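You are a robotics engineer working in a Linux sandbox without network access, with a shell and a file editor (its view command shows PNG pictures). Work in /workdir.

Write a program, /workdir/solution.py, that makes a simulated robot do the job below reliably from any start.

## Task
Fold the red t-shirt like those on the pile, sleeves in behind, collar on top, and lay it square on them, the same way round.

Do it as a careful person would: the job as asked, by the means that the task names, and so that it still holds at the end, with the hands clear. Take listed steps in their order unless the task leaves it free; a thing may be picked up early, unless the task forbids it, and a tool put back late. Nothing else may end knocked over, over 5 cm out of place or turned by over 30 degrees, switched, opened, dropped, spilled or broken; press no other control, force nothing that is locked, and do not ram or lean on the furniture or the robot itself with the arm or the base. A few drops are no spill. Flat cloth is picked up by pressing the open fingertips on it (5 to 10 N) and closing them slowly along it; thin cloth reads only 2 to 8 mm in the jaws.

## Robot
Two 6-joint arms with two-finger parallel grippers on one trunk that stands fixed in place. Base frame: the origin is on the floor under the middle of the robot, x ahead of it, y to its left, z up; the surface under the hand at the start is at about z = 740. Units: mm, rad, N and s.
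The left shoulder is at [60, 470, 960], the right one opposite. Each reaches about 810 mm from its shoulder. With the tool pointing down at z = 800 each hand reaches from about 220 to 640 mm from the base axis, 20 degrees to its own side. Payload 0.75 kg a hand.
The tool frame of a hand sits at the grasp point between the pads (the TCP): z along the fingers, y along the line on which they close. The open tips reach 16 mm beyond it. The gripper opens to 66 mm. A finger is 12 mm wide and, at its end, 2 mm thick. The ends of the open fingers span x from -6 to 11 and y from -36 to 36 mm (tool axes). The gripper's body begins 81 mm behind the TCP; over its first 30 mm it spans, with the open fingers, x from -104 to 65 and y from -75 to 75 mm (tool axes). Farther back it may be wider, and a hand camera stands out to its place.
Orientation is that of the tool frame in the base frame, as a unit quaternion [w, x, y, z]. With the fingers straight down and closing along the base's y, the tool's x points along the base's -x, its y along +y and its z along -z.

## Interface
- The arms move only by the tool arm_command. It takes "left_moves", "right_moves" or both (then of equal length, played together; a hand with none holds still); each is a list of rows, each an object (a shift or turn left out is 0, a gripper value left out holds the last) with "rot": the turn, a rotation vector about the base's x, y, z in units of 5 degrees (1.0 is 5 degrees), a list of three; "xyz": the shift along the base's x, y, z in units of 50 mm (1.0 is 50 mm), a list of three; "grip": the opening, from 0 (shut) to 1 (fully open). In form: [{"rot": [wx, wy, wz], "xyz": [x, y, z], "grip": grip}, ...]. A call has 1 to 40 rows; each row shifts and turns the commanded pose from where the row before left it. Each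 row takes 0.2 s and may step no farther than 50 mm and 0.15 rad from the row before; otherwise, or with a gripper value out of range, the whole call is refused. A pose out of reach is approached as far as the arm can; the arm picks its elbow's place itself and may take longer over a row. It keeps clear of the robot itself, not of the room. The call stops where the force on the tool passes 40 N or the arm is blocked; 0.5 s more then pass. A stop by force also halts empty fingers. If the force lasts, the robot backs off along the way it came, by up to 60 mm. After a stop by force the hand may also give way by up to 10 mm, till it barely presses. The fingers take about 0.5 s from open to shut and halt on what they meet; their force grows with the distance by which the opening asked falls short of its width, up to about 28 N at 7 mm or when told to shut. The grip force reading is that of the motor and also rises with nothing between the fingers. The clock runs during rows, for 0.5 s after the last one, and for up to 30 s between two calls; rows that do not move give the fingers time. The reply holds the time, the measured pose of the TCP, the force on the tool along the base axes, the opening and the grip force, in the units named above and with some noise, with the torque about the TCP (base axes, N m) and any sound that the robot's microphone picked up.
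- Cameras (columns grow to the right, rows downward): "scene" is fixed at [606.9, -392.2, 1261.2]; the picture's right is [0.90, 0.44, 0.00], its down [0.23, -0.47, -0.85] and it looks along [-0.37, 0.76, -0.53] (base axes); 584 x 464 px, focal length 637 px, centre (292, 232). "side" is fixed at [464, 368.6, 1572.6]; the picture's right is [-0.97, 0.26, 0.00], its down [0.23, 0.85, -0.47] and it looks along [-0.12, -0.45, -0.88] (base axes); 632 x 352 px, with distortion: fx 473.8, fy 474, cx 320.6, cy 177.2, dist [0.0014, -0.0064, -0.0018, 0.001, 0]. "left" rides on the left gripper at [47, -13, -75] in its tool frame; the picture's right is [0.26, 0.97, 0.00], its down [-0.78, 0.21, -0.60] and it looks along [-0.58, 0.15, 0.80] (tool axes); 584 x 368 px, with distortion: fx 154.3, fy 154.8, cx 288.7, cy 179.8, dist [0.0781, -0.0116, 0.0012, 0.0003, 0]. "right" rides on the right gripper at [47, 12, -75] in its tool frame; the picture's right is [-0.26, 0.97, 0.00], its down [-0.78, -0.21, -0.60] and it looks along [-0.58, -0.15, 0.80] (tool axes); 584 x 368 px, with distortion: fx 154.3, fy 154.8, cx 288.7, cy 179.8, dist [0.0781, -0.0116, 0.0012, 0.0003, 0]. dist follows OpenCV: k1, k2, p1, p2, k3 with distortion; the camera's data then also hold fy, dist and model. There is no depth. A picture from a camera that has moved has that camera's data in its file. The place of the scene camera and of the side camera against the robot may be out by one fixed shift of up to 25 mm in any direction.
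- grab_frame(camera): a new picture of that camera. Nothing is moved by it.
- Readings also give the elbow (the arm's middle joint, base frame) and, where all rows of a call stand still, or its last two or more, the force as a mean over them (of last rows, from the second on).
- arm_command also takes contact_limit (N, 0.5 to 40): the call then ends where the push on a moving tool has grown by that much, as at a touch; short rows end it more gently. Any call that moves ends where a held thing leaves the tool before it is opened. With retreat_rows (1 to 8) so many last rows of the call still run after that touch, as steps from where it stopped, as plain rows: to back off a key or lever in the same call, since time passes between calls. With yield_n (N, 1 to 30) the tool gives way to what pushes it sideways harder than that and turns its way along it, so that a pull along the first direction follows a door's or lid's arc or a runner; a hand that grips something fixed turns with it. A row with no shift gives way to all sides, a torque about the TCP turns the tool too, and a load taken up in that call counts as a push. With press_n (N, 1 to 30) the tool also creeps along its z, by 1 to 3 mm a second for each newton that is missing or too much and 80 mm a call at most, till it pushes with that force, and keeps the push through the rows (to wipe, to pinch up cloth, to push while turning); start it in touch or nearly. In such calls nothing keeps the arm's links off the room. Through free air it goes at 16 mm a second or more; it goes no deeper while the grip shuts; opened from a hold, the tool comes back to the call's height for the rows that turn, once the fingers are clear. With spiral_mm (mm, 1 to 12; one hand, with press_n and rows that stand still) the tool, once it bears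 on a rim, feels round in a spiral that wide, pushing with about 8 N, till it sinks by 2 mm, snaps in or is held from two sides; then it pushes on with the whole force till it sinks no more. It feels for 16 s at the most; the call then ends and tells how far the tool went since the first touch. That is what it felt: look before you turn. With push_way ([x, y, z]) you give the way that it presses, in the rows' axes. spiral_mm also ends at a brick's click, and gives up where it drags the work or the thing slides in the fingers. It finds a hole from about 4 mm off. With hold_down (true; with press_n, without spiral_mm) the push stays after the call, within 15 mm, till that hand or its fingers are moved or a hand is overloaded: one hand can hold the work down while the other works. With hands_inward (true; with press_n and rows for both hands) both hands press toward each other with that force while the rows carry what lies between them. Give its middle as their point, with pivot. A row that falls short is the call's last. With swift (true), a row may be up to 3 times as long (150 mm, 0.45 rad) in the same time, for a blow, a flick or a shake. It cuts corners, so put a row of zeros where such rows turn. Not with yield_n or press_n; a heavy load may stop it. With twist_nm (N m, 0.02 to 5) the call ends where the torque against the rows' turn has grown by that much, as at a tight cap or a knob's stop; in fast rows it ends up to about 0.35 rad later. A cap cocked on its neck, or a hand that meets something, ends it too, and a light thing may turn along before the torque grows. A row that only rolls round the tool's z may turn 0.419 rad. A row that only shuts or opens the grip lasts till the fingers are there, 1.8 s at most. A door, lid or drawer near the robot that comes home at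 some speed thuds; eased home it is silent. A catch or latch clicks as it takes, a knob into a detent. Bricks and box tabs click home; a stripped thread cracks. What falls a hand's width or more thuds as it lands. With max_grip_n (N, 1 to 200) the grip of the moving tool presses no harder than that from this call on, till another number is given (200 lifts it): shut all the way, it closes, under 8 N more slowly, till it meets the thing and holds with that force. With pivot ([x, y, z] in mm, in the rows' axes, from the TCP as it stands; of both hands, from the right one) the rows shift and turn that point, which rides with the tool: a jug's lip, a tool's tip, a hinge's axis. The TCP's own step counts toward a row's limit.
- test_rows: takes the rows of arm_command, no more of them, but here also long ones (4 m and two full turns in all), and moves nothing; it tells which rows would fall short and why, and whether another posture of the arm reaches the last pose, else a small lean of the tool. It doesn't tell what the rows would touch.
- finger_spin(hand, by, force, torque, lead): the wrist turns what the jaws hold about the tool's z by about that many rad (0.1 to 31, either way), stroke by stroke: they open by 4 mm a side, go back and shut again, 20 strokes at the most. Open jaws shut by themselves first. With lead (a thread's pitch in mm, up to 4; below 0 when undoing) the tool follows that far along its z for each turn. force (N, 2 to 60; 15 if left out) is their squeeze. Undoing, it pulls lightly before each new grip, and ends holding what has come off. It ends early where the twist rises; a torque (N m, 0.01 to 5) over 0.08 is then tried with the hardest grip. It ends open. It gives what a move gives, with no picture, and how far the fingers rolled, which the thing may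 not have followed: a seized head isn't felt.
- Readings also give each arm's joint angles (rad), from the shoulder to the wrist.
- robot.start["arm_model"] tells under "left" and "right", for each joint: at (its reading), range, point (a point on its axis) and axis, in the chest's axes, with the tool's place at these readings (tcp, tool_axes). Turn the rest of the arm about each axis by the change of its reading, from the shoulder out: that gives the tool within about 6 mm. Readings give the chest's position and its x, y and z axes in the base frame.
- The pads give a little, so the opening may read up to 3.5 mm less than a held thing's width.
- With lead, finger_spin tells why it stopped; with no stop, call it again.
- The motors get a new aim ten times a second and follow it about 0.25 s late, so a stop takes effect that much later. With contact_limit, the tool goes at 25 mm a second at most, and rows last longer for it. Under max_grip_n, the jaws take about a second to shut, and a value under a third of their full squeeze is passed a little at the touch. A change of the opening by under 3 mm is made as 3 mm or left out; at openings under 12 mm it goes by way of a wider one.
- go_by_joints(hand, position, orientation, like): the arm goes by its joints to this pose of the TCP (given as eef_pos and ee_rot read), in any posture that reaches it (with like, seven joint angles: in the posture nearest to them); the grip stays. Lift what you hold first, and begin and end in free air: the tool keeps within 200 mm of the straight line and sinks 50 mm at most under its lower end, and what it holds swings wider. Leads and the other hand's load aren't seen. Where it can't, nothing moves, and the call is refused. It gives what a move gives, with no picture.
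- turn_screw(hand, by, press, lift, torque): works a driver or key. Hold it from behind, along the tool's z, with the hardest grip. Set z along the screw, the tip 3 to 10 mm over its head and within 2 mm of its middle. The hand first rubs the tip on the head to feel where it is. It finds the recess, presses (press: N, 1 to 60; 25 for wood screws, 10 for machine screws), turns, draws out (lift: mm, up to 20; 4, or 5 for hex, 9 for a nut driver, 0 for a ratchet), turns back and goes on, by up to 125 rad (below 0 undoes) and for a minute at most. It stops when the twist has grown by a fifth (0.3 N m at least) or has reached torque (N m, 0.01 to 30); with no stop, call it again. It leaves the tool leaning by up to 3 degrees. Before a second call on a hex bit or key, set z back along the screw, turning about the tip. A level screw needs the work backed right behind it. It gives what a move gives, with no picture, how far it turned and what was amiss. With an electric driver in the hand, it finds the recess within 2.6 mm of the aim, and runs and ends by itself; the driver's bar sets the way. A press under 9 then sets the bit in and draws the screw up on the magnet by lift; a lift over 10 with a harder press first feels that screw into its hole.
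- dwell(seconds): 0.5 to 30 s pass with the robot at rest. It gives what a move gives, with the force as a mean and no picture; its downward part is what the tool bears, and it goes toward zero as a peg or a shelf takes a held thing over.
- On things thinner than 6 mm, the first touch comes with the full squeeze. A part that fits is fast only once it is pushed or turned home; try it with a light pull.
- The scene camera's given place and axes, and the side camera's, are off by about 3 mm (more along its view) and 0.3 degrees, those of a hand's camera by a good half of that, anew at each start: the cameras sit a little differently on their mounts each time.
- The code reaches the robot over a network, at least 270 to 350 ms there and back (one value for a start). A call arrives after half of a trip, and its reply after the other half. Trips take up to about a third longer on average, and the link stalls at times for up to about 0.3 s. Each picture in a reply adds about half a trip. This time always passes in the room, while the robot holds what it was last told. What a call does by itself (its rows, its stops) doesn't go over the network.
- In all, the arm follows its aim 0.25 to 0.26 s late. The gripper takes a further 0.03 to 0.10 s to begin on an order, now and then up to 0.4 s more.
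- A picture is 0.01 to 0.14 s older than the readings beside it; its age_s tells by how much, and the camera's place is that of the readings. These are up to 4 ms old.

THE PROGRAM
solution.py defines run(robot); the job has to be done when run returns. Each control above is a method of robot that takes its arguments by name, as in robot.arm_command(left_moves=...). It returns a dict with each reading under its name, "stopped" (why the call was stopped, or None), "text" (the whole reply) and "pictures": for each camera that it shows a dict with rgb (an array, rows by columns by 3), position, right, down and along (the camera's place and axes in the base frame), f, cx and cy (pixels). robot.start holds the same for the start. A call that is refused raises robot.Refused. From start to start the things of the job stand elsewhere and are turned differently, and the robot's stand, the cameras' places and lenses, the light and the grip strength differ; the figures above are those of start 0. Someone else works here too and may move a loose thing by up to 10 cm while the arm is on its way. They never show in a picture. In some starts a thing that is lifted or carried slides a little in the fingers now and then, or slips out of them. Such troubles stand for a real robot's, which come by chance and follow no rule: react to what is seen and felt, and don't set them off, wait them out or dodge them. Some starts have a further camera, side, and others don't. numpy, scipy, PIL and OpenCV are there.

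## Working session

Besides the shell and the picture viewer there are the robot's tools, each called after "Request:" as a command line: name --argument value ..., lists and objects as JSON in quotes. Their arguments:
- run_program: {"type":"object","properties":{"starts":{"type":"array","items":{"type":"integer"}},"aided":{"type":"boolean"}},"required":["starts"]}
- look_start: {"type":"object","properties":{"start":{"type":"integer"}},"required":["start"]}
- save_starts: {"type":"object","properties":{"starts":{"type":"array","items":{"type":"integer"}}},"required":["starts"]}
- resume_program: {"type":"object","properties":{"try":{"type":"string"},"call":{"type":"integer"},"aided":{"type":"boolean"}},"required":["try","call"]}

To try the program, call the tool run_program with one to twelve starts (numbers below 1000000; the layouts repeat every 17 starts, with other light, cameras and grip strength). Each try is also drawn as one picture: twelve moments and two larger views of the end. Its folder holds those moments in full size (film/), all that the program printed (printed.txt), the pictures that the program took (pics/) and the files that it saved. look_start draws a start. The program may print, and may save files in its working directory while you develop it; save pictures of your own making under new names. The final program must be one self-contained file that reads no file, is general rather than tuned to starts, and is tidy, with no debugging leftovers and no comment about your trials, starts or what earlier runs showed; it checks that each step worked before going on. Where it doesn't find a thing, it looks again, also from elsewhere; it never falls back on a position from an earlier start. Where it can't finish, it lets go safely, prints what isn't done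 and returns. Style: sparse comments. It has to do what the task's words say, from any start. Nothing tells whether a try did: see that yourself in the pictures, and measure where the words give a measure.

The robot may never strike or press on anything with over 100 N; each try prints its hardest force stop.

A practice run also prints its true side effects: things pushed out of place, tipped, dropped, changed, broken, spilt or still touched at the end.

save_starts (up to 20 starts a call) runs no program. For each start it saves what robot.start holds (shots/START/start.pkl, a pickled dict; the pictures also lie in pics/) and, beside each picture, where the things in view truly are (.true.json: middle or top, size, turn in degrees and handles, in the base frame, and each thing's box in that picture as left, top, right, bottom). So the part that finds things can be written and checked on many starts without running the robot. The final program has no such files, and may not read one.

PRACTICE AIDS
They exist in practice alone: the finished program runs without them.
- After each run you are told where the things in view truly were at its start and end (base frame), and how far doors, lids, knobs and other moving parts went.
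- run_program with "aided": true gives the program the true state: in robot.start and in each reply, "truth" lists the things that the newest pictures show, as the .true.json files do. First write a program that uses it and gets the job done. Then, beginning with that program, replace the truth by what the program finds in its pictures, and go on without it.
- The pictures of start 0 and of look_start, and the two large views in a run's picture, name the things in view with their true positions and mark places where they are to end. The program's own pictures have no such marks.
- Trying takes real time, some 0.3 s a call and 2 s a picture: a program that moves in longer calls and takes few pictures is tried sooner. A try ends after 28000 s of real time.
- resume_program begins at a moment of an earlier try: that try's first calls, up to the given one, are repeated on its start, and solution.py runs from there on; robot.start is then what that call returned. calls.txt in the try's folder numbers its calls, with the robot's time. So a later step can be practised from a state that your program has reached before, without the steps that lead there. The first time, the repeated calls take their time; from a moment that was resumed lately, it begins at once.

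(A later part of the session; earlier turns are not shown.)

View /workdir/v/a.png

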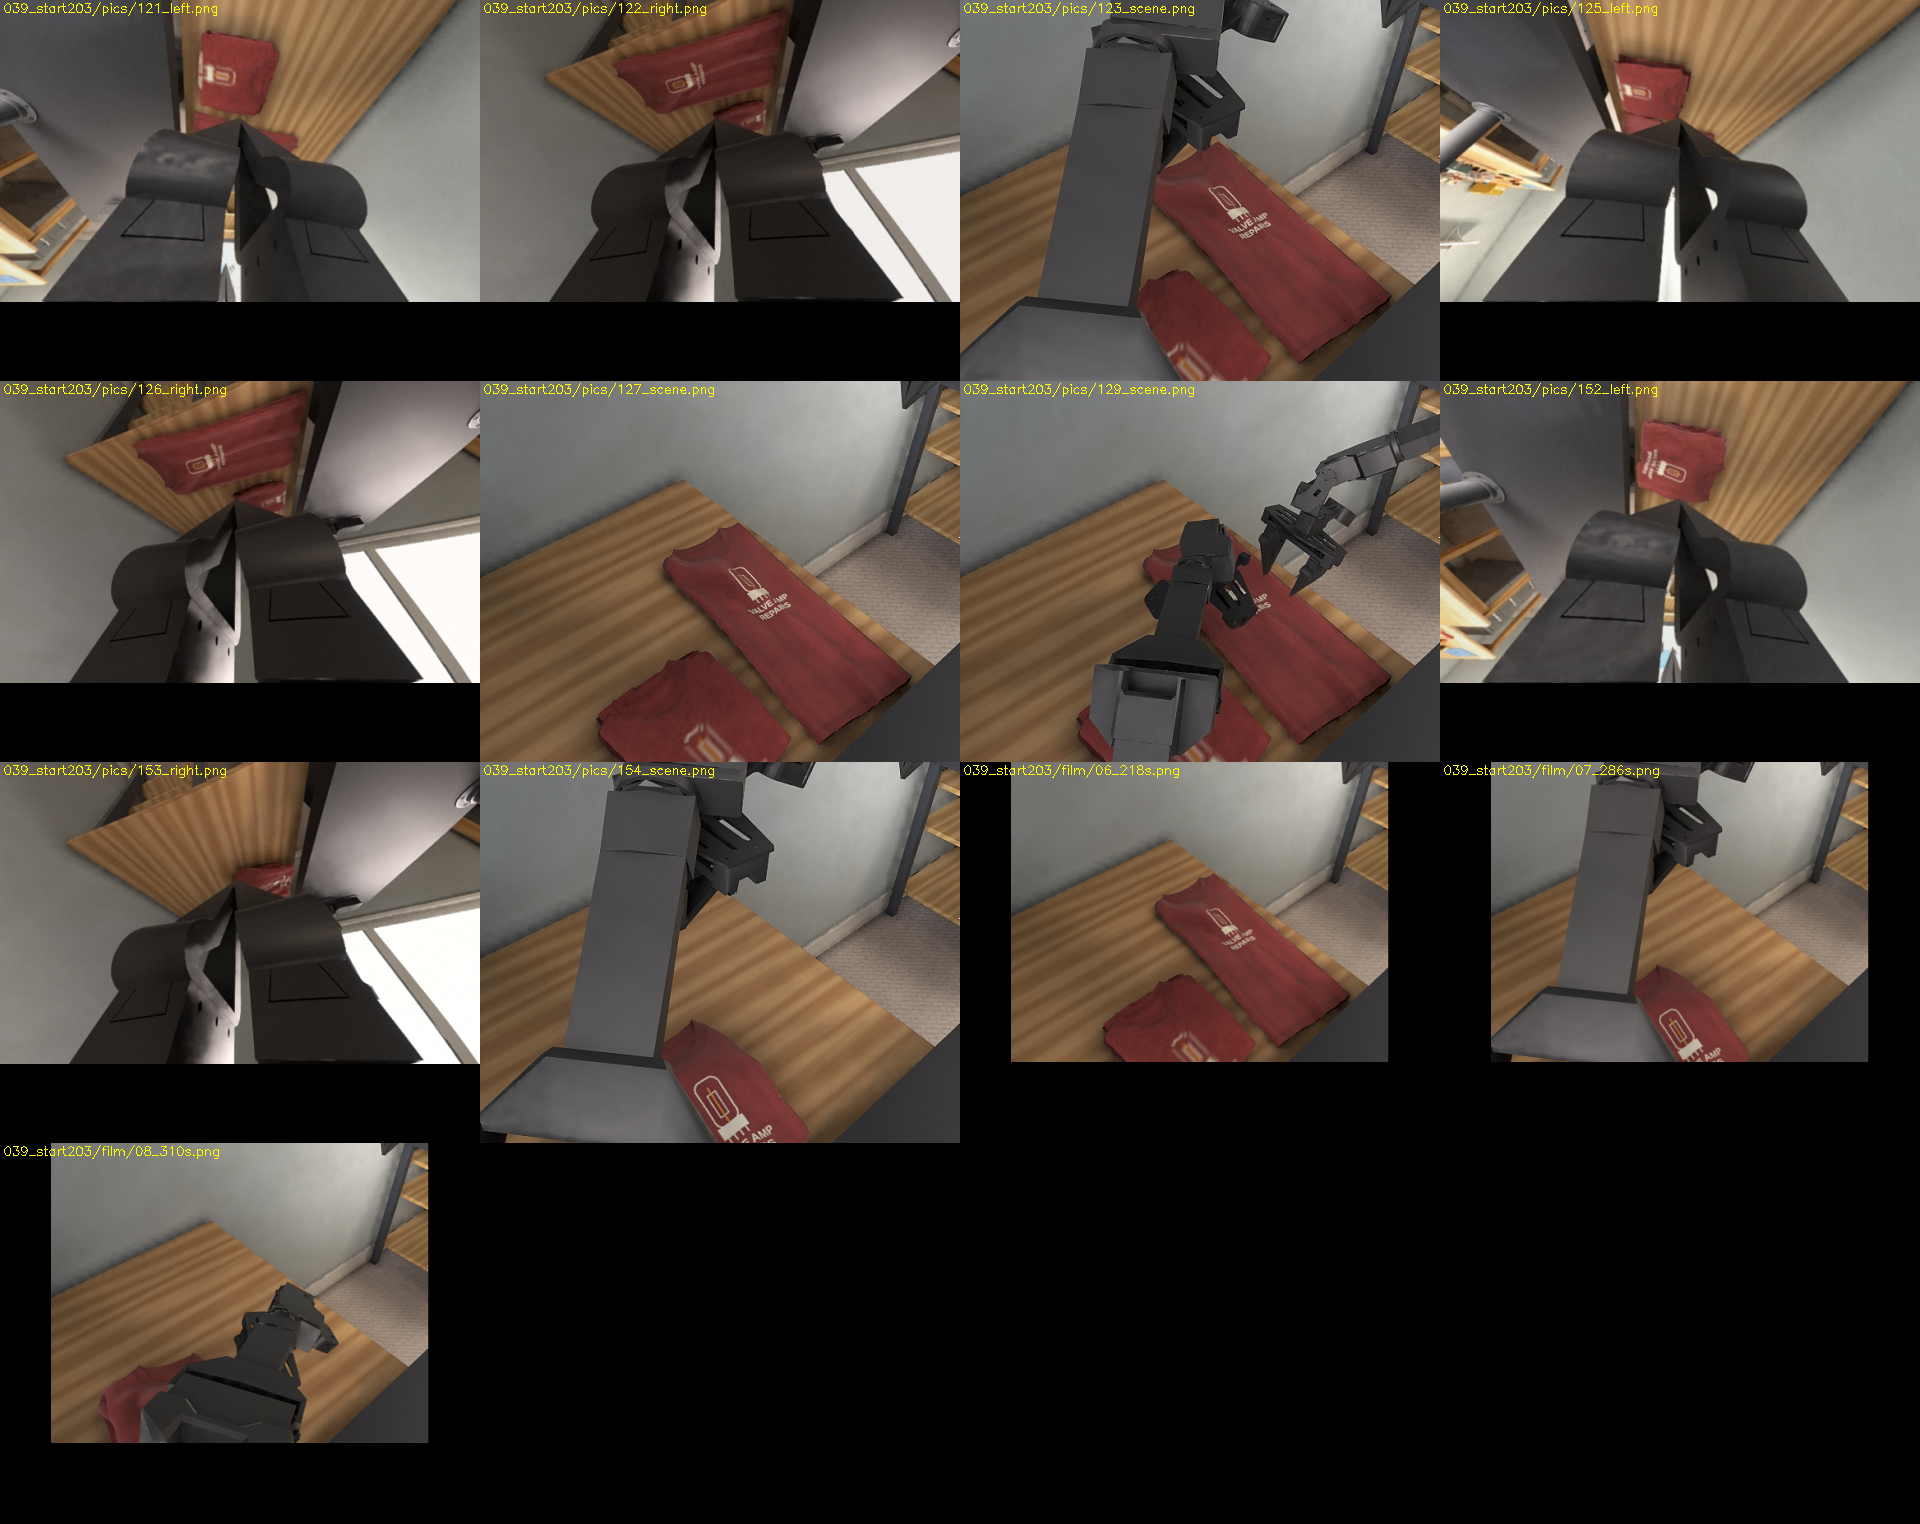

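```bash
cd /workdir && cmp final.py solution.py && wc -l final.py && cat final.py | sed -n 1,420p
```

```text
936 final.py
"""Folds a flat t-shirt and stacks it on the pile.

The shirt is slid to where both hands reach it, and each side is folded under. The pile, which only one hand
reaches, is brought alongside; the strip is halved onto it, and the pile is pushed back to its place.
Lengths are in mm, angles in degrees.
"""
import cv2
import numpy as np
from scipy.optimize import least_squares
from scipy.spatial.transform import Rotation as Rot

TABLE = 740.
HANDS = ('left', 'right')
UP = np.array([0., 0., 1.])


class Unfinished(Exception):
    pass


# Plane geometry

def way(deg):
    return np.array([np.cos(np.radians(deg)), np.sin(np.radians(deg))])


def heading(d):
    return np.degrees(np.arctan2(d[1], d[0]))


def wrap(deg):
    return (deg + 180) % 360 - 180


def to_base(points, place):
    """place is x, y, heading; points are (along, to the left)."""
    return np.asarray(points, float) @ np.array([way(place[2]), way(place[2] + 90)]) + place[:2]


def to_own(points, place):
    return (np.asarray(points, float) - place[:2]) @ np.array([way(place[2]), way(place[2] + 90)]).T


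def outside(points, polygon):
    """Signed distance from a polygon, positive outside."""
    e = np.roll(polygon, -1, 0) - polygon
    x, y = points[:, :1] - polygon[:, 0], points[:, 1:] - polygon[:, 1]
    t = np.clip((x * e[:, 0] + y * e[:, 1]) / ((e * e).sum(1) + 1e-9), 0, 1)
    dist = np.sqrt(((x - t * e[:, 0]) ** 2 + (y - t * e[:, 1]) ** 2).min(1))
    crossed = ((y < 0) != (y < e[:, 1])) & ((x * e[:, 1] - y * e[:, 0]) * e[:, 1] < 0)
    return np.where(crossed.sum(1) % 2, -dist, dist)


# Outlines

# Half of the flat shirt: along from the hem, and across from the centre line.
HALF = np.array([(0, 179), (290, 179), (275, 218), (376, 280), (449, 153), (480, 70), (492, 58), (480, 32),
                 (476, 0)], float)
MIDDLE = 240.
FOLDED = (230., 205.)
PILE_TOP = TABLE + 42
PILE_SIDES = (TABLE + 10, PILE_TOP - 10)
FLAT = (TABLE + 3,)


def shoulder_seam(across):
    return np.interp(across, HALF[5:2:-1, 1], HALF[5:2:-1, 0])


def shirt_outline(shape, folds):
    """shape: place of the middle, where the hem lies, and three half widths of each folded side."""
    sides = []
    for widths, folded in ((shape[4:7], folds > 0), (shape[7:10], folds > 1)):
        side = HALF
        if folded:
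            side = np.vstack([np.c_[np.linspace(shape[3], shoulder_seam(widths[2]), 3), widths], HALF[5:]])
        sides.append(side - (MIDDLE, 0))
    return to_base(np.vstack([sides[1] * (1, -1), sides[0][-2::-1]]), shape)


def pile_outline(shape, margin=0):
    """shape: place, length, width."""
    a, b = shape[3:5] / 2 + margin
    half = np.array([(-a, b - 12), (0, b), (a - 25, b), (a, b - 15)])
    return to_base(np.vstack([half * (1, -1), half[::-1]]), shape)


def table_outline(t):
    """t: near, far, right and left edge, and the turn."""
    return to_base([(t[0], t[2]), (t[1], t[2]), (t[1], t[3]), (t[0], t[3])], np.array([0, 0, t[4]]))


# Seeing

def disc(n):
    return cv2.getStructuringElement(cv2.MORPH_ELLIPSE, (n, n))


def filled(mask, least):
    out = np.zeros_like(mask)
    for c in cv2.findContours(mask, cv2.RETR_EXTERNAL, cv2.CHAIN_APPROX_NONE)[0]:
        if cv2.contourArea(c) >= least:
            cv2.drawContours(out, [c], 0, 1, -1)
    return out


def segment(rgb):
    """Masks of red cloth, of the print on it and of the bare table."""
    f = cv2.GaussianBlur(rgb.astype('f4'), (0, 0), .7) + 6
    hue = np.dstack([np.log(f[..., 0] / f[..., 1]), np.log(f[..., 1] / f[..., 2])])
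    a, b = hue[..., 0], hue[..., 1]
    lit = f.max(2) > 40
    seed = cv2.morphologyEx((lit & (a - b > .33) & (a > .33)).astype('u1'), cv2.MORPH_OPEN, disc(5))
    none = np.zeros_like(seed)
    if seed.sum() < 200:
        return none, none, none
    red = np.median(hue[seed > 0], 0)
    ring = (cv2.dilate(seed, disc(31)) > cv2.dilate(filled(seed, 0), disc(7))) & lit & (b > red[1] + .14)
    if ring.sum() < 100:
        return none, none, none
    wood = np.median(hue[ring], 0)
    share = (hue - wood) @ (red - wood) / ((red - wood) @ (red - wood))
    cloth = cv2.morphologyEx((lit & (share > .5)).astype('u1'), cv2.MORPH_OPEN, disc(3))
    whole = filled(cloth, 150)
    woody = lit & (a + b > wood.sum() - .2) & (b > wood[1] - .13)
    pale = (f[..., 1] > 1.5 * np.median(f[..., 1][seed > 0])) & (share < .5)
    enclosed = cv2.morphologyEx(whole, cv2.MORPH_CLOSE, disc(25)) > 0
    cream = cv2.morphologyEx((enclosed & pale & ~woody).astype('u1'), cv2.MORPH_OPEN, disc(3))
    whole = filled(whole | cream, 150)
    bare = cv2.morphologyEx((woody & (whole == 0)).astype('u1'), cv2.MORPH_OPEN, disc(3))
    label = cv2.connectedComponents(cv2.morphologyEx(bare | whole, cv2.MORPH_CLOSE, disc(5)))[1]
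    bare &= np.isin(label, label[cv2.erode(seed, disc(5)) > 0]).astype('u1')
    return whole, whole & pale, bare


def border(mask, keep, step):
    """Points of the mask's outline where `keep` holds, away from the picture's rim."""
    out = [np.zeros((0, 2))]
    for c in cv2.findContours(mask, cv2.RETR_EXTERNAL, cv2.CHAIN_APPROX_NONE)[0]:
        c = c[:, 0]
        if len(c) > 40:
            t = (np.roll(c, -3, 0) - np.roll(c, 3, 0)).astype(float)
            normal = np.c_[-t[:, 1], t[:, 0]] / (np.hypot(*t.T)[:, None] + 1e-9)
            ok = keep[c[:, 1], c[:, 0]] & (c > 2).all(1) & (c < np.array(mask.shape[::-1]) - 3).all(1)
            out.append((c + .5 * normal)[ok][::step])
    return np.vstack(out)


class View:
    """One picture as rays. `slip` corrects its pose: a turn about the mount's pivot and axes, and a shift."""

    def __init__(self, camera, picture, mount=None):
        self.camera = camera
        self.origin = np.array(picture['position'], float)
        u, _, v = np.linalg.svd([picture['right'], picture['down'], picture['along']])
        self.axes = u @ v
        self.pivot, self.mount_axes = mount or (self.origin, self.axes)
        f = picture['f']
        self.lens = np.array([[f, 0, picture['cx']], [0, picture.get('fy', f), picture['cy']], [0, 0, 1.]])
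        self.dist = np.array(picture.get('dist', [0] * 5), float)
        self.slip = np.zeros(6)
        self.cloth, self.ink, self.bare = segment(np.asarray(picture['rgb']))
        step = 4 if camera in HANDS else 7
        self.edge = self.rays(border(self.cloth, cv2.dilate(self.bare, disc(7)) > 0, step))
        top = cv2.morphologyEx(self.bare | self.cloth, cv2.MORPH_CLOSE, disc(5))
        rim = self.rays(border(top, cv2.dilate(self.cloth, disc(9)) == 0, step))
        if len(rim) > 10:
            every = self.rays(border(top, np.ones_like(top, bool), 1))
            hull = cv2.convexHull(self.undistorted(every).astype('f4'))[:, 0].astype(float)
            rim = rim[outside(self.undistorted(rim), hull) > -5]
        self.rim = rim[rim[:, 2] < -.25]

    def rays(self, pixels):
        if not len(pixels):
            return np.zeros((0, 3))
        n = cv2.undistortPointsIter(pixels.reshape(-1, 1, 2).astype(float), self.lens, self.dist,
                                    None, None, (cv2.TERM_CRITERIA_COUNT, 25, 0))[:, 0]
        d = np.c_[n, np.ones(len(n))] @ self.axes
        return d / np.linalg.norm(d, axis=1)[:, None]

    def undistorted(self, rays):
        d = rays @ self.axes.T
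        return self.lens[0, 0] * d[:, :2] / d[:, 2:]

    def corrected(self, slip):
        turn = Rot.from_rotvec(np.radians(slip[:3]) @ self.mount_axes).as_matrix()
        return turn, self.pivot + turn @ (self.origin - self.pivot) + slip[3:]

    def land(self, rays, z, slip=None):
        turn, o = self.corrected(self.slip if slip is None else slip)
        d = rays @ turn.T
        return o[:2] + d[:, :2] * ((z - o[2]) / np.minimum(d[:, 2], -.02))[:, None]

    def scale(self, rays):
        """Pixels to the millimetre where these rays land."""
        return min(self.lens[0, 0], 250) * np.abs(rays[:, 2]) ** 1.5 / (self.origin[2] - TABLE)

    def miss(self, rays, polygon, heights, slip=None):
        """By how many pixels the rays pass outside the polygon, drawn up between these heights."""
        return np.min([outside(self.land(rays, z, slip), polygon) for z in heights], 0) * self.scale(rays)

    def sample(self, image, points, z):
        """The image at these places; 0 where they are out of sight."""
        turn, o = self.corrected(self.slip)
        d = (np.dstack([points, np.full(points.shape[:2], z)]) - o) @ turn @ self.axes.T
        x, y = (d[..., i] / np.maximum(d[..., 2], 1e-3) for i in (0, 1))
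        r = np.minimum(x * x + y * y, 6)
        k1, k2, p1, p2, k3 = self.dist
        s = 1 + r * (k1 + r * (k2 + r * k3))
        u = (x * s + 2 * p1 * x * y + p2 * (r + 2 * x * x)) * self.lens[0, 0] + self.lens[0, 2]
        v = (y * s + 2 * p2 * x * y + p1 * (r + 2 * y * y)) * self.lens[1, 1] + self.lens[1, 2]
        return cv2.remap(image.astype('f4'), np.where(r < 5.5, u, -9).astype('f4'), v.astype('f4'), cv2.INTER_LINEAR)


class Chart:
    """The views merged from above: cloth counts 1, bare table -1, what is unseen 0."""
    CELL = 5.

    def __init__(self, views, table, z):
        self.corner = table_outline(table).min(0) - 40
        x, y = (np.arange(a, b + 40, self.CELL) for a, b in zip(self.corner, table_outline(table).max(0)))
        self.points = np.dstack(np.meshgrid(x, y, indexing='ij'))
        cloth = sum(v.sample(v.cloth, self.points, z) for v in views)
        bare = sum(v.sample(v.bare, self.points, z) for v in views)
        self.value = ((cloth - bare) / np.maximum(cloth + bare, 1)).astype('f4')
        self.ink = sum(v.sample(v.ink, self.points, z) for v in views) / np.maximum(cloth, 1)

    def fill(self, polygon, size, corner):
        mask = np.zeros(size, 'u1')
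        cv2.fillPoly(mask, [np.round((polygon - corner)[:, ::-1] / self.CELL * 8).astype('i4')], 1, shift=3)
        return mask

    def mask(self, polygon):
        return self.fill(polygon, self.value.shape, self.corner)

    def clear(self, polygon):
        self.value[cv2.dilate(self.mask(polygon), disc(7)) > 0] = 0

    def search(self, outline, shape, turns, radius):
        """The shape, shifted and turned to where it matches best."""
        best, found = -np.inf, shape
        far = np.linalg.norm(self.points - shape[:2], axis=2) > radius
        for turn in turns:
            polygon = outline(np.r_[0, 0, shape[2] + turn, shape[3:]])
            n = int(np.abs(polygon).max() / self.CELL) + 7
            inside = self.fill(polygon, (2 * n + 1, 2 * n + 1), -n * self.CELL)
            score = cv2.filter2D(self.value, -1, 2. * inside - cv2.dilate(inside, disc(11)),
                                 borderType=cv2.BORDER_CONSTANT)
            score[far] = -np.inf
            k = np.unravel_index(score.argmax(), score.shape)
            if score[k] > best:
                best, found = score[k], np.r_[self.points[k], shape[2] + turn, shape[3:]]
        return found

    def check(self, polygon):
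        """The share of the polygon that was seen, the share of that which is cloth, and cloth around it (cm2)."""
        mask = self.mask(polygon)
        inside = self.value[mask > 0]
        seen = np.abs(inside) > .3
        around = cv2.dilate(mask, disc(31)) > cv2.dilate(mask, disc(7))
        return (seen.sum() / max(len(seen), 1), (inside > .3).sum() / max(seen.sum(), 1),
                (self.value[around] > .6).sum() * self.CELL ** 2 / 100)


def solve(values, priors, terms, widths):
    """Robust Gauss-Newton. values: name -> array; priors: name -> (mean, spread); terms: (function, names)."""
    index, size = {}, 0
    for name in priors:
        index[name] = np.arange(size, size + len(values[name]))
        size += len(values[name])
    for width in widths:
        lhs, rhs = np.zeros((size, size)), np.zeros(size)
        for name, (mean, spread) in priors.items():
            weight = 1 / np.asarray(spread, float) ** 2
            lhs[index[name], index[name]] += weight
            rhs[index[name]] += weight * (mean - values[name])
        for function, names in terms:
            args = [values[n] for n in names]
            r = function(*args)
            free = [(i, j) for i, n in enumerate(names) if n in priors for j in range(len(args[i]))]
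            if not len(r) or not free:
                continue
            slope = np.array([function(*args[:i], args[i] + .05 * np.eye(len(args[i]))[j], *args[i + 1:]) - r
                              for i, j in free]) / .05
            where = np.array([index[names[i]][j] for i, j in free])
            weighted = slope / (1 + (r / width) ** 2) ** 2 / max(width, 2) ** 2
            lhs[np.ix_(where, where)] += weighted @ slope.T
            rhs[where] -= weighted @ r
        step = np.linalg.solve(lhs, rhs)
        for name in priors:
            values[name] = values[name] + step[index[name]]


class Eyes:
    """Corrects each picture's pose by the table's edges, and fits outlines to the cloth."""

    def __init__(self):
        self.mounts = {camera: np.zeros(6) for camera in (*HANDS, 'scene')}
        self.table = None

    def adjust(self, views, widths, thing=None, other=None, calibrate=False):
        """Fits the views' slips, and returns the fitted shape of the thing: (shape, spread, outline, heights).

        Edges nearer to `other`, a (polygon, heights), are left out. `calibrate` frees the table and the mounts too.
        """
        values, priors, terms = {'table': self.table, **self.mounts}, {}, []
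        if calibrate:
            priors['table'] = self.table, [200, 200, 200, 200, 5]
        if thing:
            shape, spread, outline, heights = thing
            values['thing'], priors['thing'] = shape, (shape, spread)
        top = table_outline(self.table)
        for i, view in enumerate(views):
            on_hand = view.camera in HANDS
            if calibrate:
                priors[view.camera] = 0, np.repeat([3.5, 2.5] if on_hand else [.25, 12], 3)
            values[i] = view.slip - self.mounts[view.camera]
            priors[i] = 0, np.repeat([.7, 2] if on_hand else [.03, .3], 3)
            rim = view.rim[view.miss(view.rim, top, [TABLE - 20]) > view.miss(view.rim, top, [TABLE])]
            terms.append((lambda m, s, t, v=view, r=rim: v.miss(r, table_outline(t), [TABLE], m + s),
                          [view.camera, i, 'table']))
            if thing:
                limit = 45 * view.scale(view.edge)
                if other:
                    limit = np.minimum(limit, np.abs(view.miss(view.edge, *other)))
                edge = view.edge[np.abs(view.miss(view.edge, outline(shape), heights)) < limit]
                terms.append((lambda m, s, x, v=view, r=edge: v.miss(r, outline(x), heights, m + s),
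                              [view.camera, i, 'thing']))
        solve(values, priors, terms, widths)
        self.table = values['table']
        for i, view in enumerate(views):
            self.mounts[view.camera] = values[view.camera]
            view.slip = values[view.camera] + values[i]
        return values.get('thing')

    def calibrate(self, views):
        rim = np.vstack([v.land(v.rim, TABLE) for v in views])
        if len(rim) < 60:
            return False
        self.table = np.r_[np.percentile(rim, [6, 94], axis=0).T.ravel(), 0]
        self.adjust(views, [40, 30, 20, 15, 10], calibrate=True)
        self.adjust(views, [10, 6, 4, 3, 2], calibrate=True)
        return True

    def register(self, views):
        for view in views:
            view.slip = self.mounts[view.camera]
        self.adjust(views, [8, 4, 2])

    def find_shirt(self, views, guess, folds, turn, radius, pile=None):
        """The fitted shape, and Chart.check of it. While no pile is known, the fit also refines the calibration."""
        def outline(shape):
            return shirt_outline(shape, folds)

        heights = (TABLE + 4, TABLE + 9) if folds else FLAT
        chart = Chart(views, self.table, np.mean(heights))
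        if pile is not None:
            chart.clear(pile_outline(pile, 10))
        shape = chart.search(outline, guess, np.arange(-turn, turn + 1, 5), radius)
        spread = [50, 50, 10, 3 if folds else .01] + [20] * 6
        shape = self.adjust(views, [16, 12, 8, 6, 4, 3, 3], (shape, spread, outline, heights),
                            None if pile is None else (pile_outline(pile), PILE_SIDES), calibrate=pile is None)
        return shape, chart.check(outline(shape))

    def find_pile(self, views, guess, shirt):
        """The shape, headed to the collar, and Chart.check of it. `shirt` is a polygon, or None once it is on top."""
        heights = PILE_SIDES if shirt is not None else (PILE_SIDES[0], PILE_TOP + 15)
        chart = Chart(views, self.table, heights[1] - 5)
        if shirt is not None:
            chart.clear(shirt)
        if guess is not None:
            shape = chart.search(pile_outline, np.r_[guess[:3], FOLDED], np.arange(-36, 37, 4), 400)
        else:
            shape = chart.search(pile_outline, np.r_[0, 0, 0, FOLDED], np.arange(-90, 90, 6), np.inf)
            # The print lies on the centre line, away from the collar.
            ink = Chart(views, self.table, PILE_TOP).ink * chart.mask(pile_outline(shape))
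            if ink.sum() < 10:
                return shape, (0, 0, 0)
            offset = to_own(np.average(chart.points.reshape(-1, 2), 0, ink.ravel()), shape)
            shape[2] = wrap(shape[2] + 90 * np.round(heading(-offset) / 90))
        shape = self.adjust(views, [8, 5, 4, 3, 2, 2], (shape, [50, 50, 10, 8, 8], pile_outline, heights),
                            None if shirt is None else (shirt, FLAT))
        return shape, chart.check(pile_outline(shape))

    def stray(self, views, pile):
        """The area of cloth that sticks out from the pile or lies beside it (cm2)."""
        chart = Chart([v for v in views if v.camera in HANDS], self.table, PILE_TOP + 10)
        chart.clear(pile_outline(pile))
        return (chart.value > .6).sum() * chart.CELL ** 2 / 100


# Moving

SHOULDER = {'left': np.array([60., 470., 960.]), 'right': np.array([60., -470., 960.])}
SIDE = {'left': 1, 'right': -1}
OPEN = 66.
DOWN = [0, 0, -1]


def pose(p, z, yaw, lean=(0., 0.)):
    """Fingers down and closing across `yaw`; `lean` is the way that they point."""
    return np.r_[p[0], p[1], z, yaw, lean]


def raised(q, dz):
    return q + (0, 0, dz, 0, 0, 0)


def at_least(q, z):
    return raised(q, max(z - q[2], 0))


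def rotation(q):
    return (Rot.from_rotvec([q[5], -q[4], 0], degrees=True) * Rot.from_euler('z', q[3], degrees=True)
            * Rot.from_quat([0, 1, 0, 0]))


def by_fingertips(q):
    """The pose that has the fingertips where q has the TCP."""
    return q - np.r_[rotation(q).apply([0, 0, 16]), 0, 0, 0]
```

```bash
cd /workdir && sed -n 420,1100p final.py
```

```text
    return q - np.r_[rotation(q).apply([0, 0, 16]), 0, 0, 0]


def in_reach(hand, q):
    """The pose, leaned outward as far as the arm needs it."""
    q = q.copy()
    while (np.linalg.norm(q[:3] - rotation(q).apply([0, 0, 200]) - SHOULDER[hand]) > 592
           and np.hypot(*q[4:]) < (50 if q[2] < TABLE + 150 else 70)):
        q[4:] += way(heading(q[:3] - SHOULDER[hand]))
    return q


class Arms:
    def __init__(self, robot):
        self.robot = robot
        self.reply = robot.start
        self.aim = {h: self.read(h) for h in HANDS}
        self.error = {h: np.zeros(3) for h in HANDS}

    def read(self, hand, near_yaw=0.):
        turn = Rot.from_quat(np.roll(self.reply[hand + '_ee_rot'], -1))
        z = turn.apply(UP)
        lean = np.degrees(np.arctan2(np.hypot(*z[:2]), -z[2])) * way(heading(z))
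        rest = turn.inv() * rotation(np.r_[0, 0, 0, near_yaw, lean])
        return np.r_[self.reply[hand + '_eef_pos'], near_yaw + rest.as_rotvec(degrees=True)[2], lean]

    def wrist(self, hand):
        """The TCP, and the axes of the link before the last joint: the readings' error is steady in these."""
        model = self.robot.start['arm_model'][hand]
        roll = self.reply[hand + '_joint angles'][-1] * np.sign(np.dot(model['axis'][-1], model['tool_axes'][2]))
        return self.read(hand)[:3], (rotation(self.read(hand)) * Rot.from_euler('z', -roll)).as_matrix().T

    def level(self, poses):
        """The poses to ask for so that the hands truly point that way."""
        turns = {h: self.error[h] @ self.wrist(h)[1] for h in poses}
        return {h: poses[h] - (0, 0, 0, z, -y, x) for h, (x, y, z) in turns.items()}

    def width(self, hand):
        return self.reply[hand + '_gripper_width']

    def settle(self, hands):
        """Counts the next rows from where the hands are read, which makes up for sag and creep."""
        for hand in hands:
            self.aim[hand] = self.read(hand, self.aim[hand][3])

    def play(self, paths, **options):
        """paths: hand -> list of (pose, opening or None). False if the robot stopped on the way."""
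        for first in range(0, max(map(len, paths.values())), 40):
            moves = {}
            for hand, path in paths.items():
                rows = moves[hand + '_moves'] = []
                for q, opening in path[first:first + 40]:
                    turn = rotation(q) * rotation(self.aim[hand]).inv()
                    rows.append({'xyz': ((q - self.aim[hand])[:3] / 50).tolist(),
                                 'rot': (turn.as_rotvec(degrees=True) / 5).tolist()})
                    if opening is not None:
                        rows[-1]['grip'] = float(opening / OPEN)
                    self.aim[hand] = q
            try:
                self.reply = self.robot.arm_command(**moves, **options)
            except self.robot.Refused as why:
                self.reply = {**self.robot.dwell(seconds=.5), 'stopped': str(why)}
            failed = self.reply.get('stopped') or any(np.hypot(*(self.read(h) - self.aim[h])[:2]) > 50 for h in paths)
            if failed or 'press_n' in options:
                self.settle(paths)
            if failed:
                return False
        return True

    def move(self, stops, speed=240., opening=None, wait=0, rest=0, late=0., **options):
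        """stops: list of {hand: pose}; the hands pass them together, easing in and out.

        `wait` and `rest` are still rows before and after; the grip acts from the share `late` of the way on.
        """
        lines = {h: np.array([self.aim[h]] + [in_reach(h, s[h]) for s in stops]) for h in stops[0]}
        legs = np.max([np.maximum(np.linalg.norm(d[:, :3], axis=1) / speed, np.linalg.norm(d[:, 3:], axis=1) / 40)
                       for d in (np.diff(line, axis=0) for line in lines.values())], 0)
        clock = np.r_[0, np.cumsum(legs + 1e-4)]
        count = int(np.ceil(clock[-1] / .2)) + 2
        pace = np.minimum(np.minimum(np.arange(count), np.arange(count)[::-1]) + .5, 2)
        times = np.r_[np.zeros(wait), np.cumsum(pace) / pace.sum(), np.ones(rest)] * clock[-1]
        return self.play({h: [(np.array([np.interp(t, clock, c) for c in line.T]),
                               opening if t >= late * clock[-1] else None) for t in times]
                          for h, line in lines.items()}, **options)

    def rise(self, hands, dz, speed=240., **options):
        self.move([{h: raised(self.aim[h], dz) for h in hands}], speed, **options)

    def travel(self, goal, opening, rest=0):
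        """Through free air, clear of the pile."""
        for _ in range(2):
            high = [{h: at_least(poses[h], TABLE + 115) for h in goal} for poses in (self.aim, goal)]
            if self.move([*high, goal], opening=opening, rest=rest, late=.6):
                return
        raise Unfinished('an arm is blocked on its way')

    def hover(self, goal, opening):
        self.travel(goal, opening)
        self.settle(goal)

    def gather(self, hands, force):
        """Presses the open fingertips on the cloth and shuts them slowly along it."""
        for _ in range(3):
            widest = max(self.width(h) for h in hands)
            steps = [None, None, *np.linspace(widest, 0, int(widest / 7) + 2)[1:]] if widest > 16 else []
            rows = {h: [(raised(self.aim[h], -.2 * k), w) for k, w in enumerate([*steps, 0, 0, 0], 1)] for h in hands}
            if self.play(rows, press_n=force, push_way=DOWN) and all(self.width(h) < 16 for h in hands):
                return
        self.play({h: [(self.aim[h], 0)] * 3 for h in hands})

    def carry(self, stops, speed, retreat=False):
        """Moves cloth in both hands; with `retreat` they go back if it slips out of one. True if it is still held."""
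        line = [dict(self.aim), *stops]
        passed = 0
        for _ in range(3):
            if self.move(line[passed + 1:], speed, opening=0.):
                passed = len(stops)
            else:
                points = np.array([stop['left'][:3] for stop in line[passed:]])
                gaps = np.linalg.norm(points - self.aim['left'][:3], axis=1)
                passed += np.argmin(gaps[:-1] + gaps[1:] - np.linalg.norm(np.diff(points, axis=0), axis=1))
            held = all(self.width(h) > 1.2 for h in HANDS)
            if retreat and not held:
                self.move(line[passed::-1], 150)
                break
            if passed == len(stops):
                break
        return held

    def let_go(self, hands, opening=26.):
        self.play({h: [(raised(self.aim[h], dz), opening) for dz in (.5, 1, 1)] for h in hands})
        self.rise(hands, 70)

    def withdraw(self):
        """Sets down what is still held and takes the hands clear."""
        holding = [h for h in HANDS if 1.2 < self.width(h) < 14]
        if holding:
            self.move([{h: raised(self.aim[h], TABLE + 30 - self.aim[h][2]) for h in holding}], 100, contact_limit=15)
            self.let_go(holding, 40.)
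        self.move([{h: at_least(self.aim[h], TABLE + 200) for h in HANDS}])


# Pushing the pile

# By the way of a push in the pile's axes: how far the pushed edge is from the middle, and its slant; the share of
# a turn that the pile follows, and how far its middle swings aside for each degree to the right and to the left.
FOOT = {0: 120, 90: 112, 180: 134, -90: 107}
TAPER = {0: 0, 90: -3, 180: 0, -90: 3}
FOLLOW = {0: .5, 90: .8, 180: .5, -90: 1.}
SWING = {0: (1., 1.), 90: (.45, 1.15), 180: (1., 1.), -90: (1.6, 1.6)}
# How far the fingers lean to get under the shirts above, before and after the new one is on.
LEAN = ({0: 0, 90: 0, 180: 0, -90: 8}, {0: 7, 90: 18, 180: 7, -90: 18})


def pushed(pile, side, turn, length):
    """The pile's place after a straight push."""
    line = np.r_[pile[:2], pile[2] + turn + side + TAPER[side]]
    return np.r_[to_base((length, SWING[side][int(turn > 0)] * turn), line), pile[2] + FOLLOW[side] * turn]


def first_push(pile, side, goal):
    """The turn and length of the first of the equal pushes that take the pile to the goal."""
    def miss(plan):
        end = pile
        for turn in plan[:-1]:
            end = pushed(end, side, turn, plan[-1])
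        return np.r_[end[:2] - goal[:2], wrap(end[2] - goal[2]), .25 * plan[:-1]]

    distance = np.linalg.norm(goal[:2] - pile[:2])
    plans = []
    for count in int(distance / 115) + np.array([1, 2]):
        most = np.full(count, min(21, distance / count / 3))
        plan = least_squares(miss, np.r_[0 * most, 50], bounds=(np.r_[-most, 0], np.r_[most, 150]))
        plans.append((plan.cost + 40 * count, *plan.x[[0, -1]]))
    return min(plans)[1:]


# The job

PRESS = TABLE + 12
LOOKS = ({'left': pose((430, 420), 1130, -90, (0, -25)), 'right': pose((400, -250), 1130, 90, (0, 25))},
         {'left': pose((330, 300), 1130, -20, (-12, -12)), 'right': pose((330, -170), 1130, 20, (-8, 10))},
         {'left': pose((480, 330), 1080, -60, (5, -10)), 'right': pose((430, -200), 1080, 60, (10, 15))})
# Where the shirt has to lie for each fold so that both hands reach it, and by how much it may be off.
STATIONS = (((445, 75, 89), (35, 25, 9)), ((400, 75, 89), (75, 55, 20)), ((446, -66, 0), (35, 18, 8)))
# Where both hands reach over the pile.
BENCH = np.array([362., 182., 2.])
# The side; the fold line's distance from the centre line at hem and shoulder; how far the hands swing in and out.
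SIDE_FOLDS = ((1, 97, 81, 150, 45), (-1, 96, 103, 135, 20))
# The last fold: its distance from the hem, and the hands' way over the pile (along, aside, height, lean).
CUT = 243
LAY = ((156, -13, 263, 25), (118, -12, 221, 25), (34, -9, 187, 22), (-44, -6, 120, 16), (-94, -4, 31, 8))
# The hanging cloth drifts to the left, so the hands stand askew by this much on the strip and over the pile.
SKEW = (-1.5, -3.)


class Job:
    def __init__(self, robot):
        self.robot = robot
        self.arms = Arms(robot)
        self.eyes = Eyes()
        self.scene = self.shirt = self.pile = self.home = None
        self.folds = 0
        self.twist = 0.

    def view(self, camera):
        picture = self.robot.grab_frame(camera=camera)['pictures'][camera]
        return View(camera, picture, self.arms.wrist(camera) if camera in HANDS else None)

    def shoot(self, poses):
        self.arms.travel(poses, opening=0., rest=4)
        views = [self.view(camera) for camera in [*poses, 'scene']]
        self.scene = views[-1]
        if self.shirt is not None:
            self.eyes.register(views)
        return views

    def disturbed(self):
        """True if cloth and bare table have changed places since the last look."""
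        then, now = self.scene, self.view('scene')
        cloth = cv2.erode(then.cloth, disc(9))
        bare = cv2.erode(then.bare & cv2.erode(1 - then.cloth, disc(9)), disc(5))
        return (cloth & now.bare).sum() + (bare & now.cloth).sum() > max(.04 * cloth.sum(), 500)

    def pile_looks(self):
        """Views from over the pile or, till it is found, from over the table's left end."""
        x, y = (450, 550) if self.pile is None else self.pile[:2]
        right = {'right': LOOKS[0]['right']} if y < 300 else {}
        return [{'left': pose((x + dx, y + dy), z, yaw), **right} for dx, dy, z, yaw in
                ((-30, 15, 1165, -90), (0, -20, 1120, 0), (10, -110 if y > 300 else 40, 1080, 40))]

    def survey(self):
        """Finds the table, the flat shirt and the pile."""
        views = self.shoot({**LOOKS[0], **self.pile_looks()[0]})
        for poses in LOOKS:
            views += self.shoot(poses)[:2]
            if self.eyes.calibrate(views):
                shirt, (seen, match, _) = self.eyes.find_shirt(views, np.r_[[0.] * 4, [100.] * 6], 0, 180, np.inf)
                if seen > .8 and match > .9:
                    self.shirt = shirt
                    self.arms.error = {h: self.eyes.mounts[h][:3] for h in HANDS}
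                    return self.locate_pile(views)
        raise Unfinished('no shirt is seen lying flat')

    def locate_pile(self, views=()):
        """Finds the pile, in the given views if they suffice. Returns the views that it used."""
        views = list(views)
        shirt = shirt_outline(self.shirt, self.folds) if self.folds < 3 else None
        for look in range(0 if views else 1, 4):
            if look:
                views += self.shoot(self.pile_looks()[look - 1])
            pile, (seen, match, _) = self.eyes.find_pile(views, self.pile, shirt)
            if match > .85:
                self.pile = pile
                if seen > .93 or look == 3:
                    return views
        raise Unfinished('the pile is not seen')

    def locate_shirt(self, expected=None, folded=0):
        """Finds the shirt as it should be after the last step or, failing that, as it was before."""
        guesses = [(self.shirt, self.folds)]
        if expected is not None:
            guesses.insert(0, (expected, self.folds + folded))
        views = []
        for poses in LOOKS:
            views += self.shoot(poses)
            turn, radius = (30, 160) if poses is LOOKS[0] else (60, 400)
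            found = []
            for guess, folds in guesses:
                shirt, (seen, match, spill) = self.eyes.find_shirt(views, guess, folds, turn, radius, self.pile)
                if seen > .9 and match > .93 and spill < 25:
                    self.shirt, self.folds = shirt, folds
                    return
                found.append((match * min(seen / .7, 1) - spill / 600, shirt, folds))
        score, self.shirt, self.folds = max(found, key=lambda f: f[0])
        if score < .75:
            raise Unfinished('the shirt has rumpled')

    def press_points(self, goal):
        """A spot on the cloth for each hand that stays in its reach all the way to the goal."""
        strip = self.folds == 2
        inset, reach = (45, 688) if strip else (35, 635)
        grid = np.mgrid[-220:221:10, -160:161:10].reshape(2, -1).T.astype(float)
        depth = -outside(to_base(grid, self.shirt), shirt_outline(self.shirt, self.folds))
        grid = grid[depth > min(inset, depth.max() - 8)]
        halfway = (self.shirt[:3] + goal) / 2
        points = {}
        for hand in HANDS:
            far = np.max([np.linalg.norm(to_base(grid, p) - SHOULDER[hand][:2], axis=1)
                          for p in (self.shirt, halfway, goal)], 0)
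            wish = SIDE[hand] * 224 * way(88 - halfway[2])
            if strip:
                # The trailing one of the flaps underneath has to be pinned, or it rolls out.
                wish = SIDE[hand] * np.array([130. if abs(halfway[2]) > 20 else -130., 0])
                motion = to_base(wish, goal) - to_base(wish, self.shirt)
                wish[1] = -np.clip(motion @ way(halfway[2] + 90), -35, 35)
            points[hand] = grid[np.argmin(np.linalg.norm(grid - wish, axis=1) + 3 * np.maximum(far - reach, 0))]
        return points

    def slide(self, station):
        """Presses the fingertips on the shirt and carries it over the table."""
        arms, start, strip = self.arms, self.shirt[:3], self.folds == 2
        turn = np.clip(1.05 * wrap(station[2] - start[2]), -105, 105)
        goal = np.r_[station[:2], start[2] + turn]
        points = self.press_points(goal)
        yaws = {'left': 0, 'right': 0 if abs(start[2]) > 40 else 45} if strip else {'left': -90, 'right': 50}

        def hands(t, z):
            place = start + t * (goal - start) + np.sin(np.pi * t) * np.array([0 if strip else 12, 8, 0])
            return arms.level({h: pose(to_base(points[h], place), z, yaws[h] + (t - .5) * turn) for h in HANDS})

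        arms.hover(hands(0, TABLE + 90), 33. if strip else 53.)
        if self.disturbed():
            return self.locate_shirt()
        if arms.move([hands(0, PRESS)], 200):
            press = dict(press_n=7, push_way=DOWN, wait=3) if strip else {}
            arms.move([hands(t, PRESS) for t in np.linspace(0, 1, 9)[1:]], 130, **press)
        arms.rise(HANDS, 90, 200)
        self.locate_shirt(np.r_[goal, self.shirt[3:]])

    def pinch(self, spots, opening, least):
        """Pinches the cloth up at the first of the spots, and at the next where a hand holds less than `least`.

        False if the cloth was moved before the hands got there.
        """
        arms, hands = self.arms, HANDS
        for attempt, spot in enumerate(spots):
            arms.hover({h: raised(spot[h], 75) for h in hands}, opening)
            if not attempt and self.disturbed():
                return False
            arms.move([arms.level({h: spot[h] for h in hands})], 200)
            arms.gather(hands, 6 + attempt)
            arms.rise(hands, 52, 150, rest=1)
            hands = [h for h in hands if not (least if attempt < 2 else 1.5) < arms.width(h) < 16]
            if not hands:
                return True
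            opening = min(opening + 10, OPEN)
            arms.rise(hands, -17, 100)
            arms.let_go(hands)
        raise Unfinished('the fingers get no hold of the cloth')

    def fold_side(self):
        """Lifts the shirt along the fold line till side and sleeve hang, and lays it down over them."""
        side, hem, top, back, over = SIDE_FOLDS[self.folds]
        ends = to_base([(shoulder_seam(top) - 25 - MIDDLE, side * top), (22 - MIDDLE, side * hem)], self.shirt)
        along = heading(ends[0] - ends[1])
        out = side * way(along + 90)

        def hands(outward, z, taut=4):
            return {h: pose(p + outward * out + SIDE[h] * taut * way(along), z, along - 90 - 90 * SIDE[h])
                    for h, p in zip(HANDS, ends)}

        if not self.pinch([hands(0, PRESS, apart) for apart in (0, -3, -6, -10)], 46., 1.5):
            return self.locate_shirt()
        lift = [hands(-.08 * back, TABLE + 85), hands(-.4 * back, TABLE + 163), hands(-back, TABLE + 206)]
        lay = [hands(-.6 * back, TABLE + 120), hands(.3 * over - .25 * back, TABLE + 64), hands(over, TABLE + 44)]
        if self.arms.carry(lift, 200, retreat=True):
            self.arms.carry(lay, 160)
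        self.arms.let_go(HANDS)
        expected = self.shirt.copy()
        expected[:2] += (over + 10) * out
        expected[4 + 3 * self.folds:7 + 3 * self.folds] = np.linspace(hem, top, 3)
        self.locate_shirt(expected, 1)

    def approach_pile(self, above):
        """False if the pile was moved before the hand got there."""
        self.arms.hover(above, OPEN)
        if self.disturbed():
            return False
        if self.home is None:
            self.home = self.pile[:3]
        return True

    def draw_out(self):
        """Draws the pile away from what stands behind it, by the open fingertips on its top."""
        arms, pile = self.arms, self.pile
        point, shift = to_base((0, -55), pile), np.array([0, min(445 - pile[1], -30)])

        def hand(p, z):
            return arms.level({'left': pose(p, PILE_TOP + z, pile[2] - 90)})

        if self.approach_pile(hand(point, 70)):
            arms.move([hand(point, 8)], 100)
            arms.move([hand(point + shift, 8)], 60, wait=12, rest=2, press_n=22, push_way=DOWN)
            arms.rise(['left'], 80)
            self.pile = pile + np.r_[shift, 0, 0, 0]
        self.locate_pile()

    def shove(self, side, turn, length):
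        """One straight push by two fingertips at the pile's foot, which swings to lie along them."""
        arms, pile = self.arms, self.pile
        end = pushed(pile, side, turn, length)
        course = pile[2] + turn + side + TAPER[side]
        yaw = course - side - side % 180 - self.twist
        lean = LEAN[self.folds == 3][side] * way(course)

        def hand(back, z):
            tips = to_base((length - FOOT[side] - back, -.5 * turn), np.r_[pile[:2], course])
            return arms.level({'left': by_fingertips(pose(tips, TABLE + z, yaw, lean))})

        start = length + 26 + 1.1 * abs(turn)
        if not self.approach_pile(hand(start, 105)):
            return self.locate_pile()
        down = arms.move([hand(start, 10)], 150)
        if down:
            arms.settle(['left'])
            arms.move([hand(start - 10, 10), hand(0, 13)], 90, rest=2)
            self.pile = np.r_[end, pile[3:]]
        arms.move([{'left': arms.aim['left'] + np.r_[-20 * down * way(course), z, 0, 0, 0]} for z in (3, 110)], 150)
        self.locate_pile()
        if down and length > 50 and abs(turn) < 10:
            self.twist = np.clip(self.twist + .4 * wrap(self.pile[2] - end[2]), -6, 6)

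    def steer(self, goal, side, least=12.):
        """Pushes the pile on one side till it has come abreast of the goal."""
        for _ in range(8):
            if (goal[:2] - self.pile[:2]) @ way((goal[2] + self.pile[2]) / 2 + side) < least:
                break
            self.shove(side, *first_push(self.pile, side, goal))
            least = min(least, 16)

    def fetch_pile(self):
        """Brings the pile beside the strip."""
        self.locate_pile()
        if self.pile[1] > 475:
            self.draw_out()
            # If the top shirt has slid on the lower one, it is pushed back over it.
            if self.pile[4] > FOLDED[1] + 15:
                self.shove(90, 0, 5)
            if self.pile[1] > 475:
                return
        self.steer(np.r_[BENCH[0] + 10, self.pile[1] - 15, BENCH[2]], 180, least=45)
        self.steer(BENCH, -90)
        self.steer(BENCH, 180, least=22)
        self.locate_shirt()

    def fold_onto_pile(self):
        """Lifts the strip by its middle and lays it down on the pile, the hem half first."""
        arms, strip, pile = self.arms, self.shirt, self.pile
        stations, centres = np.linspace(strip[3], 440, 3), (strip[4:7] - strip[7:10]) / 2
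        middle = to_base((CUT - MIDDLE, np.interp(CUT, stations, centres)), strip)
        along = strip[2] + heading((stations[2] - stations[0], centres[2] - centres[0])) + SKEW[0]

        # The hands lean apart so that their bodies clear each other.
        def hands(p, z, turn, lean, apart=50):
            yaws = {'left': turn + 90, 'right': max(turn, 2) - 90}
            poses = {h: pose(p + SIDE[h] * apart * way(turn + 90), z - 15, yaws[h],
                             lean * way(turn) - SIDE[h] * 19 * way(turn + 90)) for h in HANDS}
            return {h: by_fingertips(in_reach(h, q)) for h, q in poses.items()}

        # The pinch has to take the flaps underneath too.
        if not self.pinch([hands(middle, PRESS, along, 0, apart) for apart in (50, 59, 65, 50)], 60., 4.4):
            self.locate_pile()
            return self.locate_shirt()
        top, *lay = [hands(to_base((u, v), pile), PILE_TOP + z, pile[2] + SKEW[1], lean) for u, v, z, lean in LAY]
        lift = [hands(middle + (14, 0), TABLE + 120, along, 8), hands(middle + (40, 5), TABLE + 270, along / 2, 18),
                hands(middle + (51, 50), PILE_TOP + LAY[0][2], pile[2], 22), top]
        if not arms.carry(lift, 220, retreat=True):
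            arms.let_go(HANDS)
            return self.locate_shirt()
        arms.settle(HANDS)
        self.robot.dwell(seconds=1.)
        # Slowly, so that the hanging cloth has time to spread flat.
        arms.carry(lay, 50)
        arms.let_go(HANDS)
        self.folds = 3

    def fold_and_stack(self):
        self.survey()
        for _ in range(16):
            station, slack = np.array(STATIONS[self.folds], float)
            off = self.shirt[:3] - station
            if self.home is None and (np.abs(np.r_[off[:2], wrap(off[2])]) > slack).any():
                self.slide(station)
            elif self.folds < 2:
                self.fold_side()
            elif self.pile[1] > BENCH[1] + 25:
                self.fetch_pile()
            else:
                self.fold_onto_pile()
            if self.folds == 3:
                return self.check_stack()
        raise Unfinished('the shirt is not folded')

    def check_stack(self):
        before = self.pile
        views = self.locate_pile()
        if self.home is not None:
            # The new shirt shifts the middle of the pile's outline a little.
            self.home = np.r_[to_base(np.clip(to_own(self.pile[:2], before), -12, 12), self.home), self.home[2]]
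        if (self.pile[3:] - before[3:]).max() > 25 or self.eyes.stray(views, self.pile) > 40:
            raise Unfinished('the shirt does not lie square on the pile')

    def return_pile(self):
        """Pushes the pile back to where it stood."""
        home = self.home
        if home is None:
            return
        self.locate_pile()
        self.steer(np.r_[to_base((min(455 - home[0], 0), 0), home), home[2]], 90)
        # The hand fits behind the pile's near end, and reaches its far end, only within these bounds.
        if self.pile[0] > 420:
            self.steer(home, 0, least=20)
        if self.pile[0] < 520:
            self.steer(home, 180, least=26)
        if np.linalg.norm(self.pile[:2] - home[:2]) > 40 or abs(wrap(self.pile[2] - home[2])) > 24:
            raise Unfinished('the pile is not back in its place')


def run(robot):
    job = Job(robot)
    for step in (job.fold_and_stack, job.return_pile):
        try:
            step()
        except Unfinished as why:
            job.arms.withdraw()
            print('Not done:', why)
```

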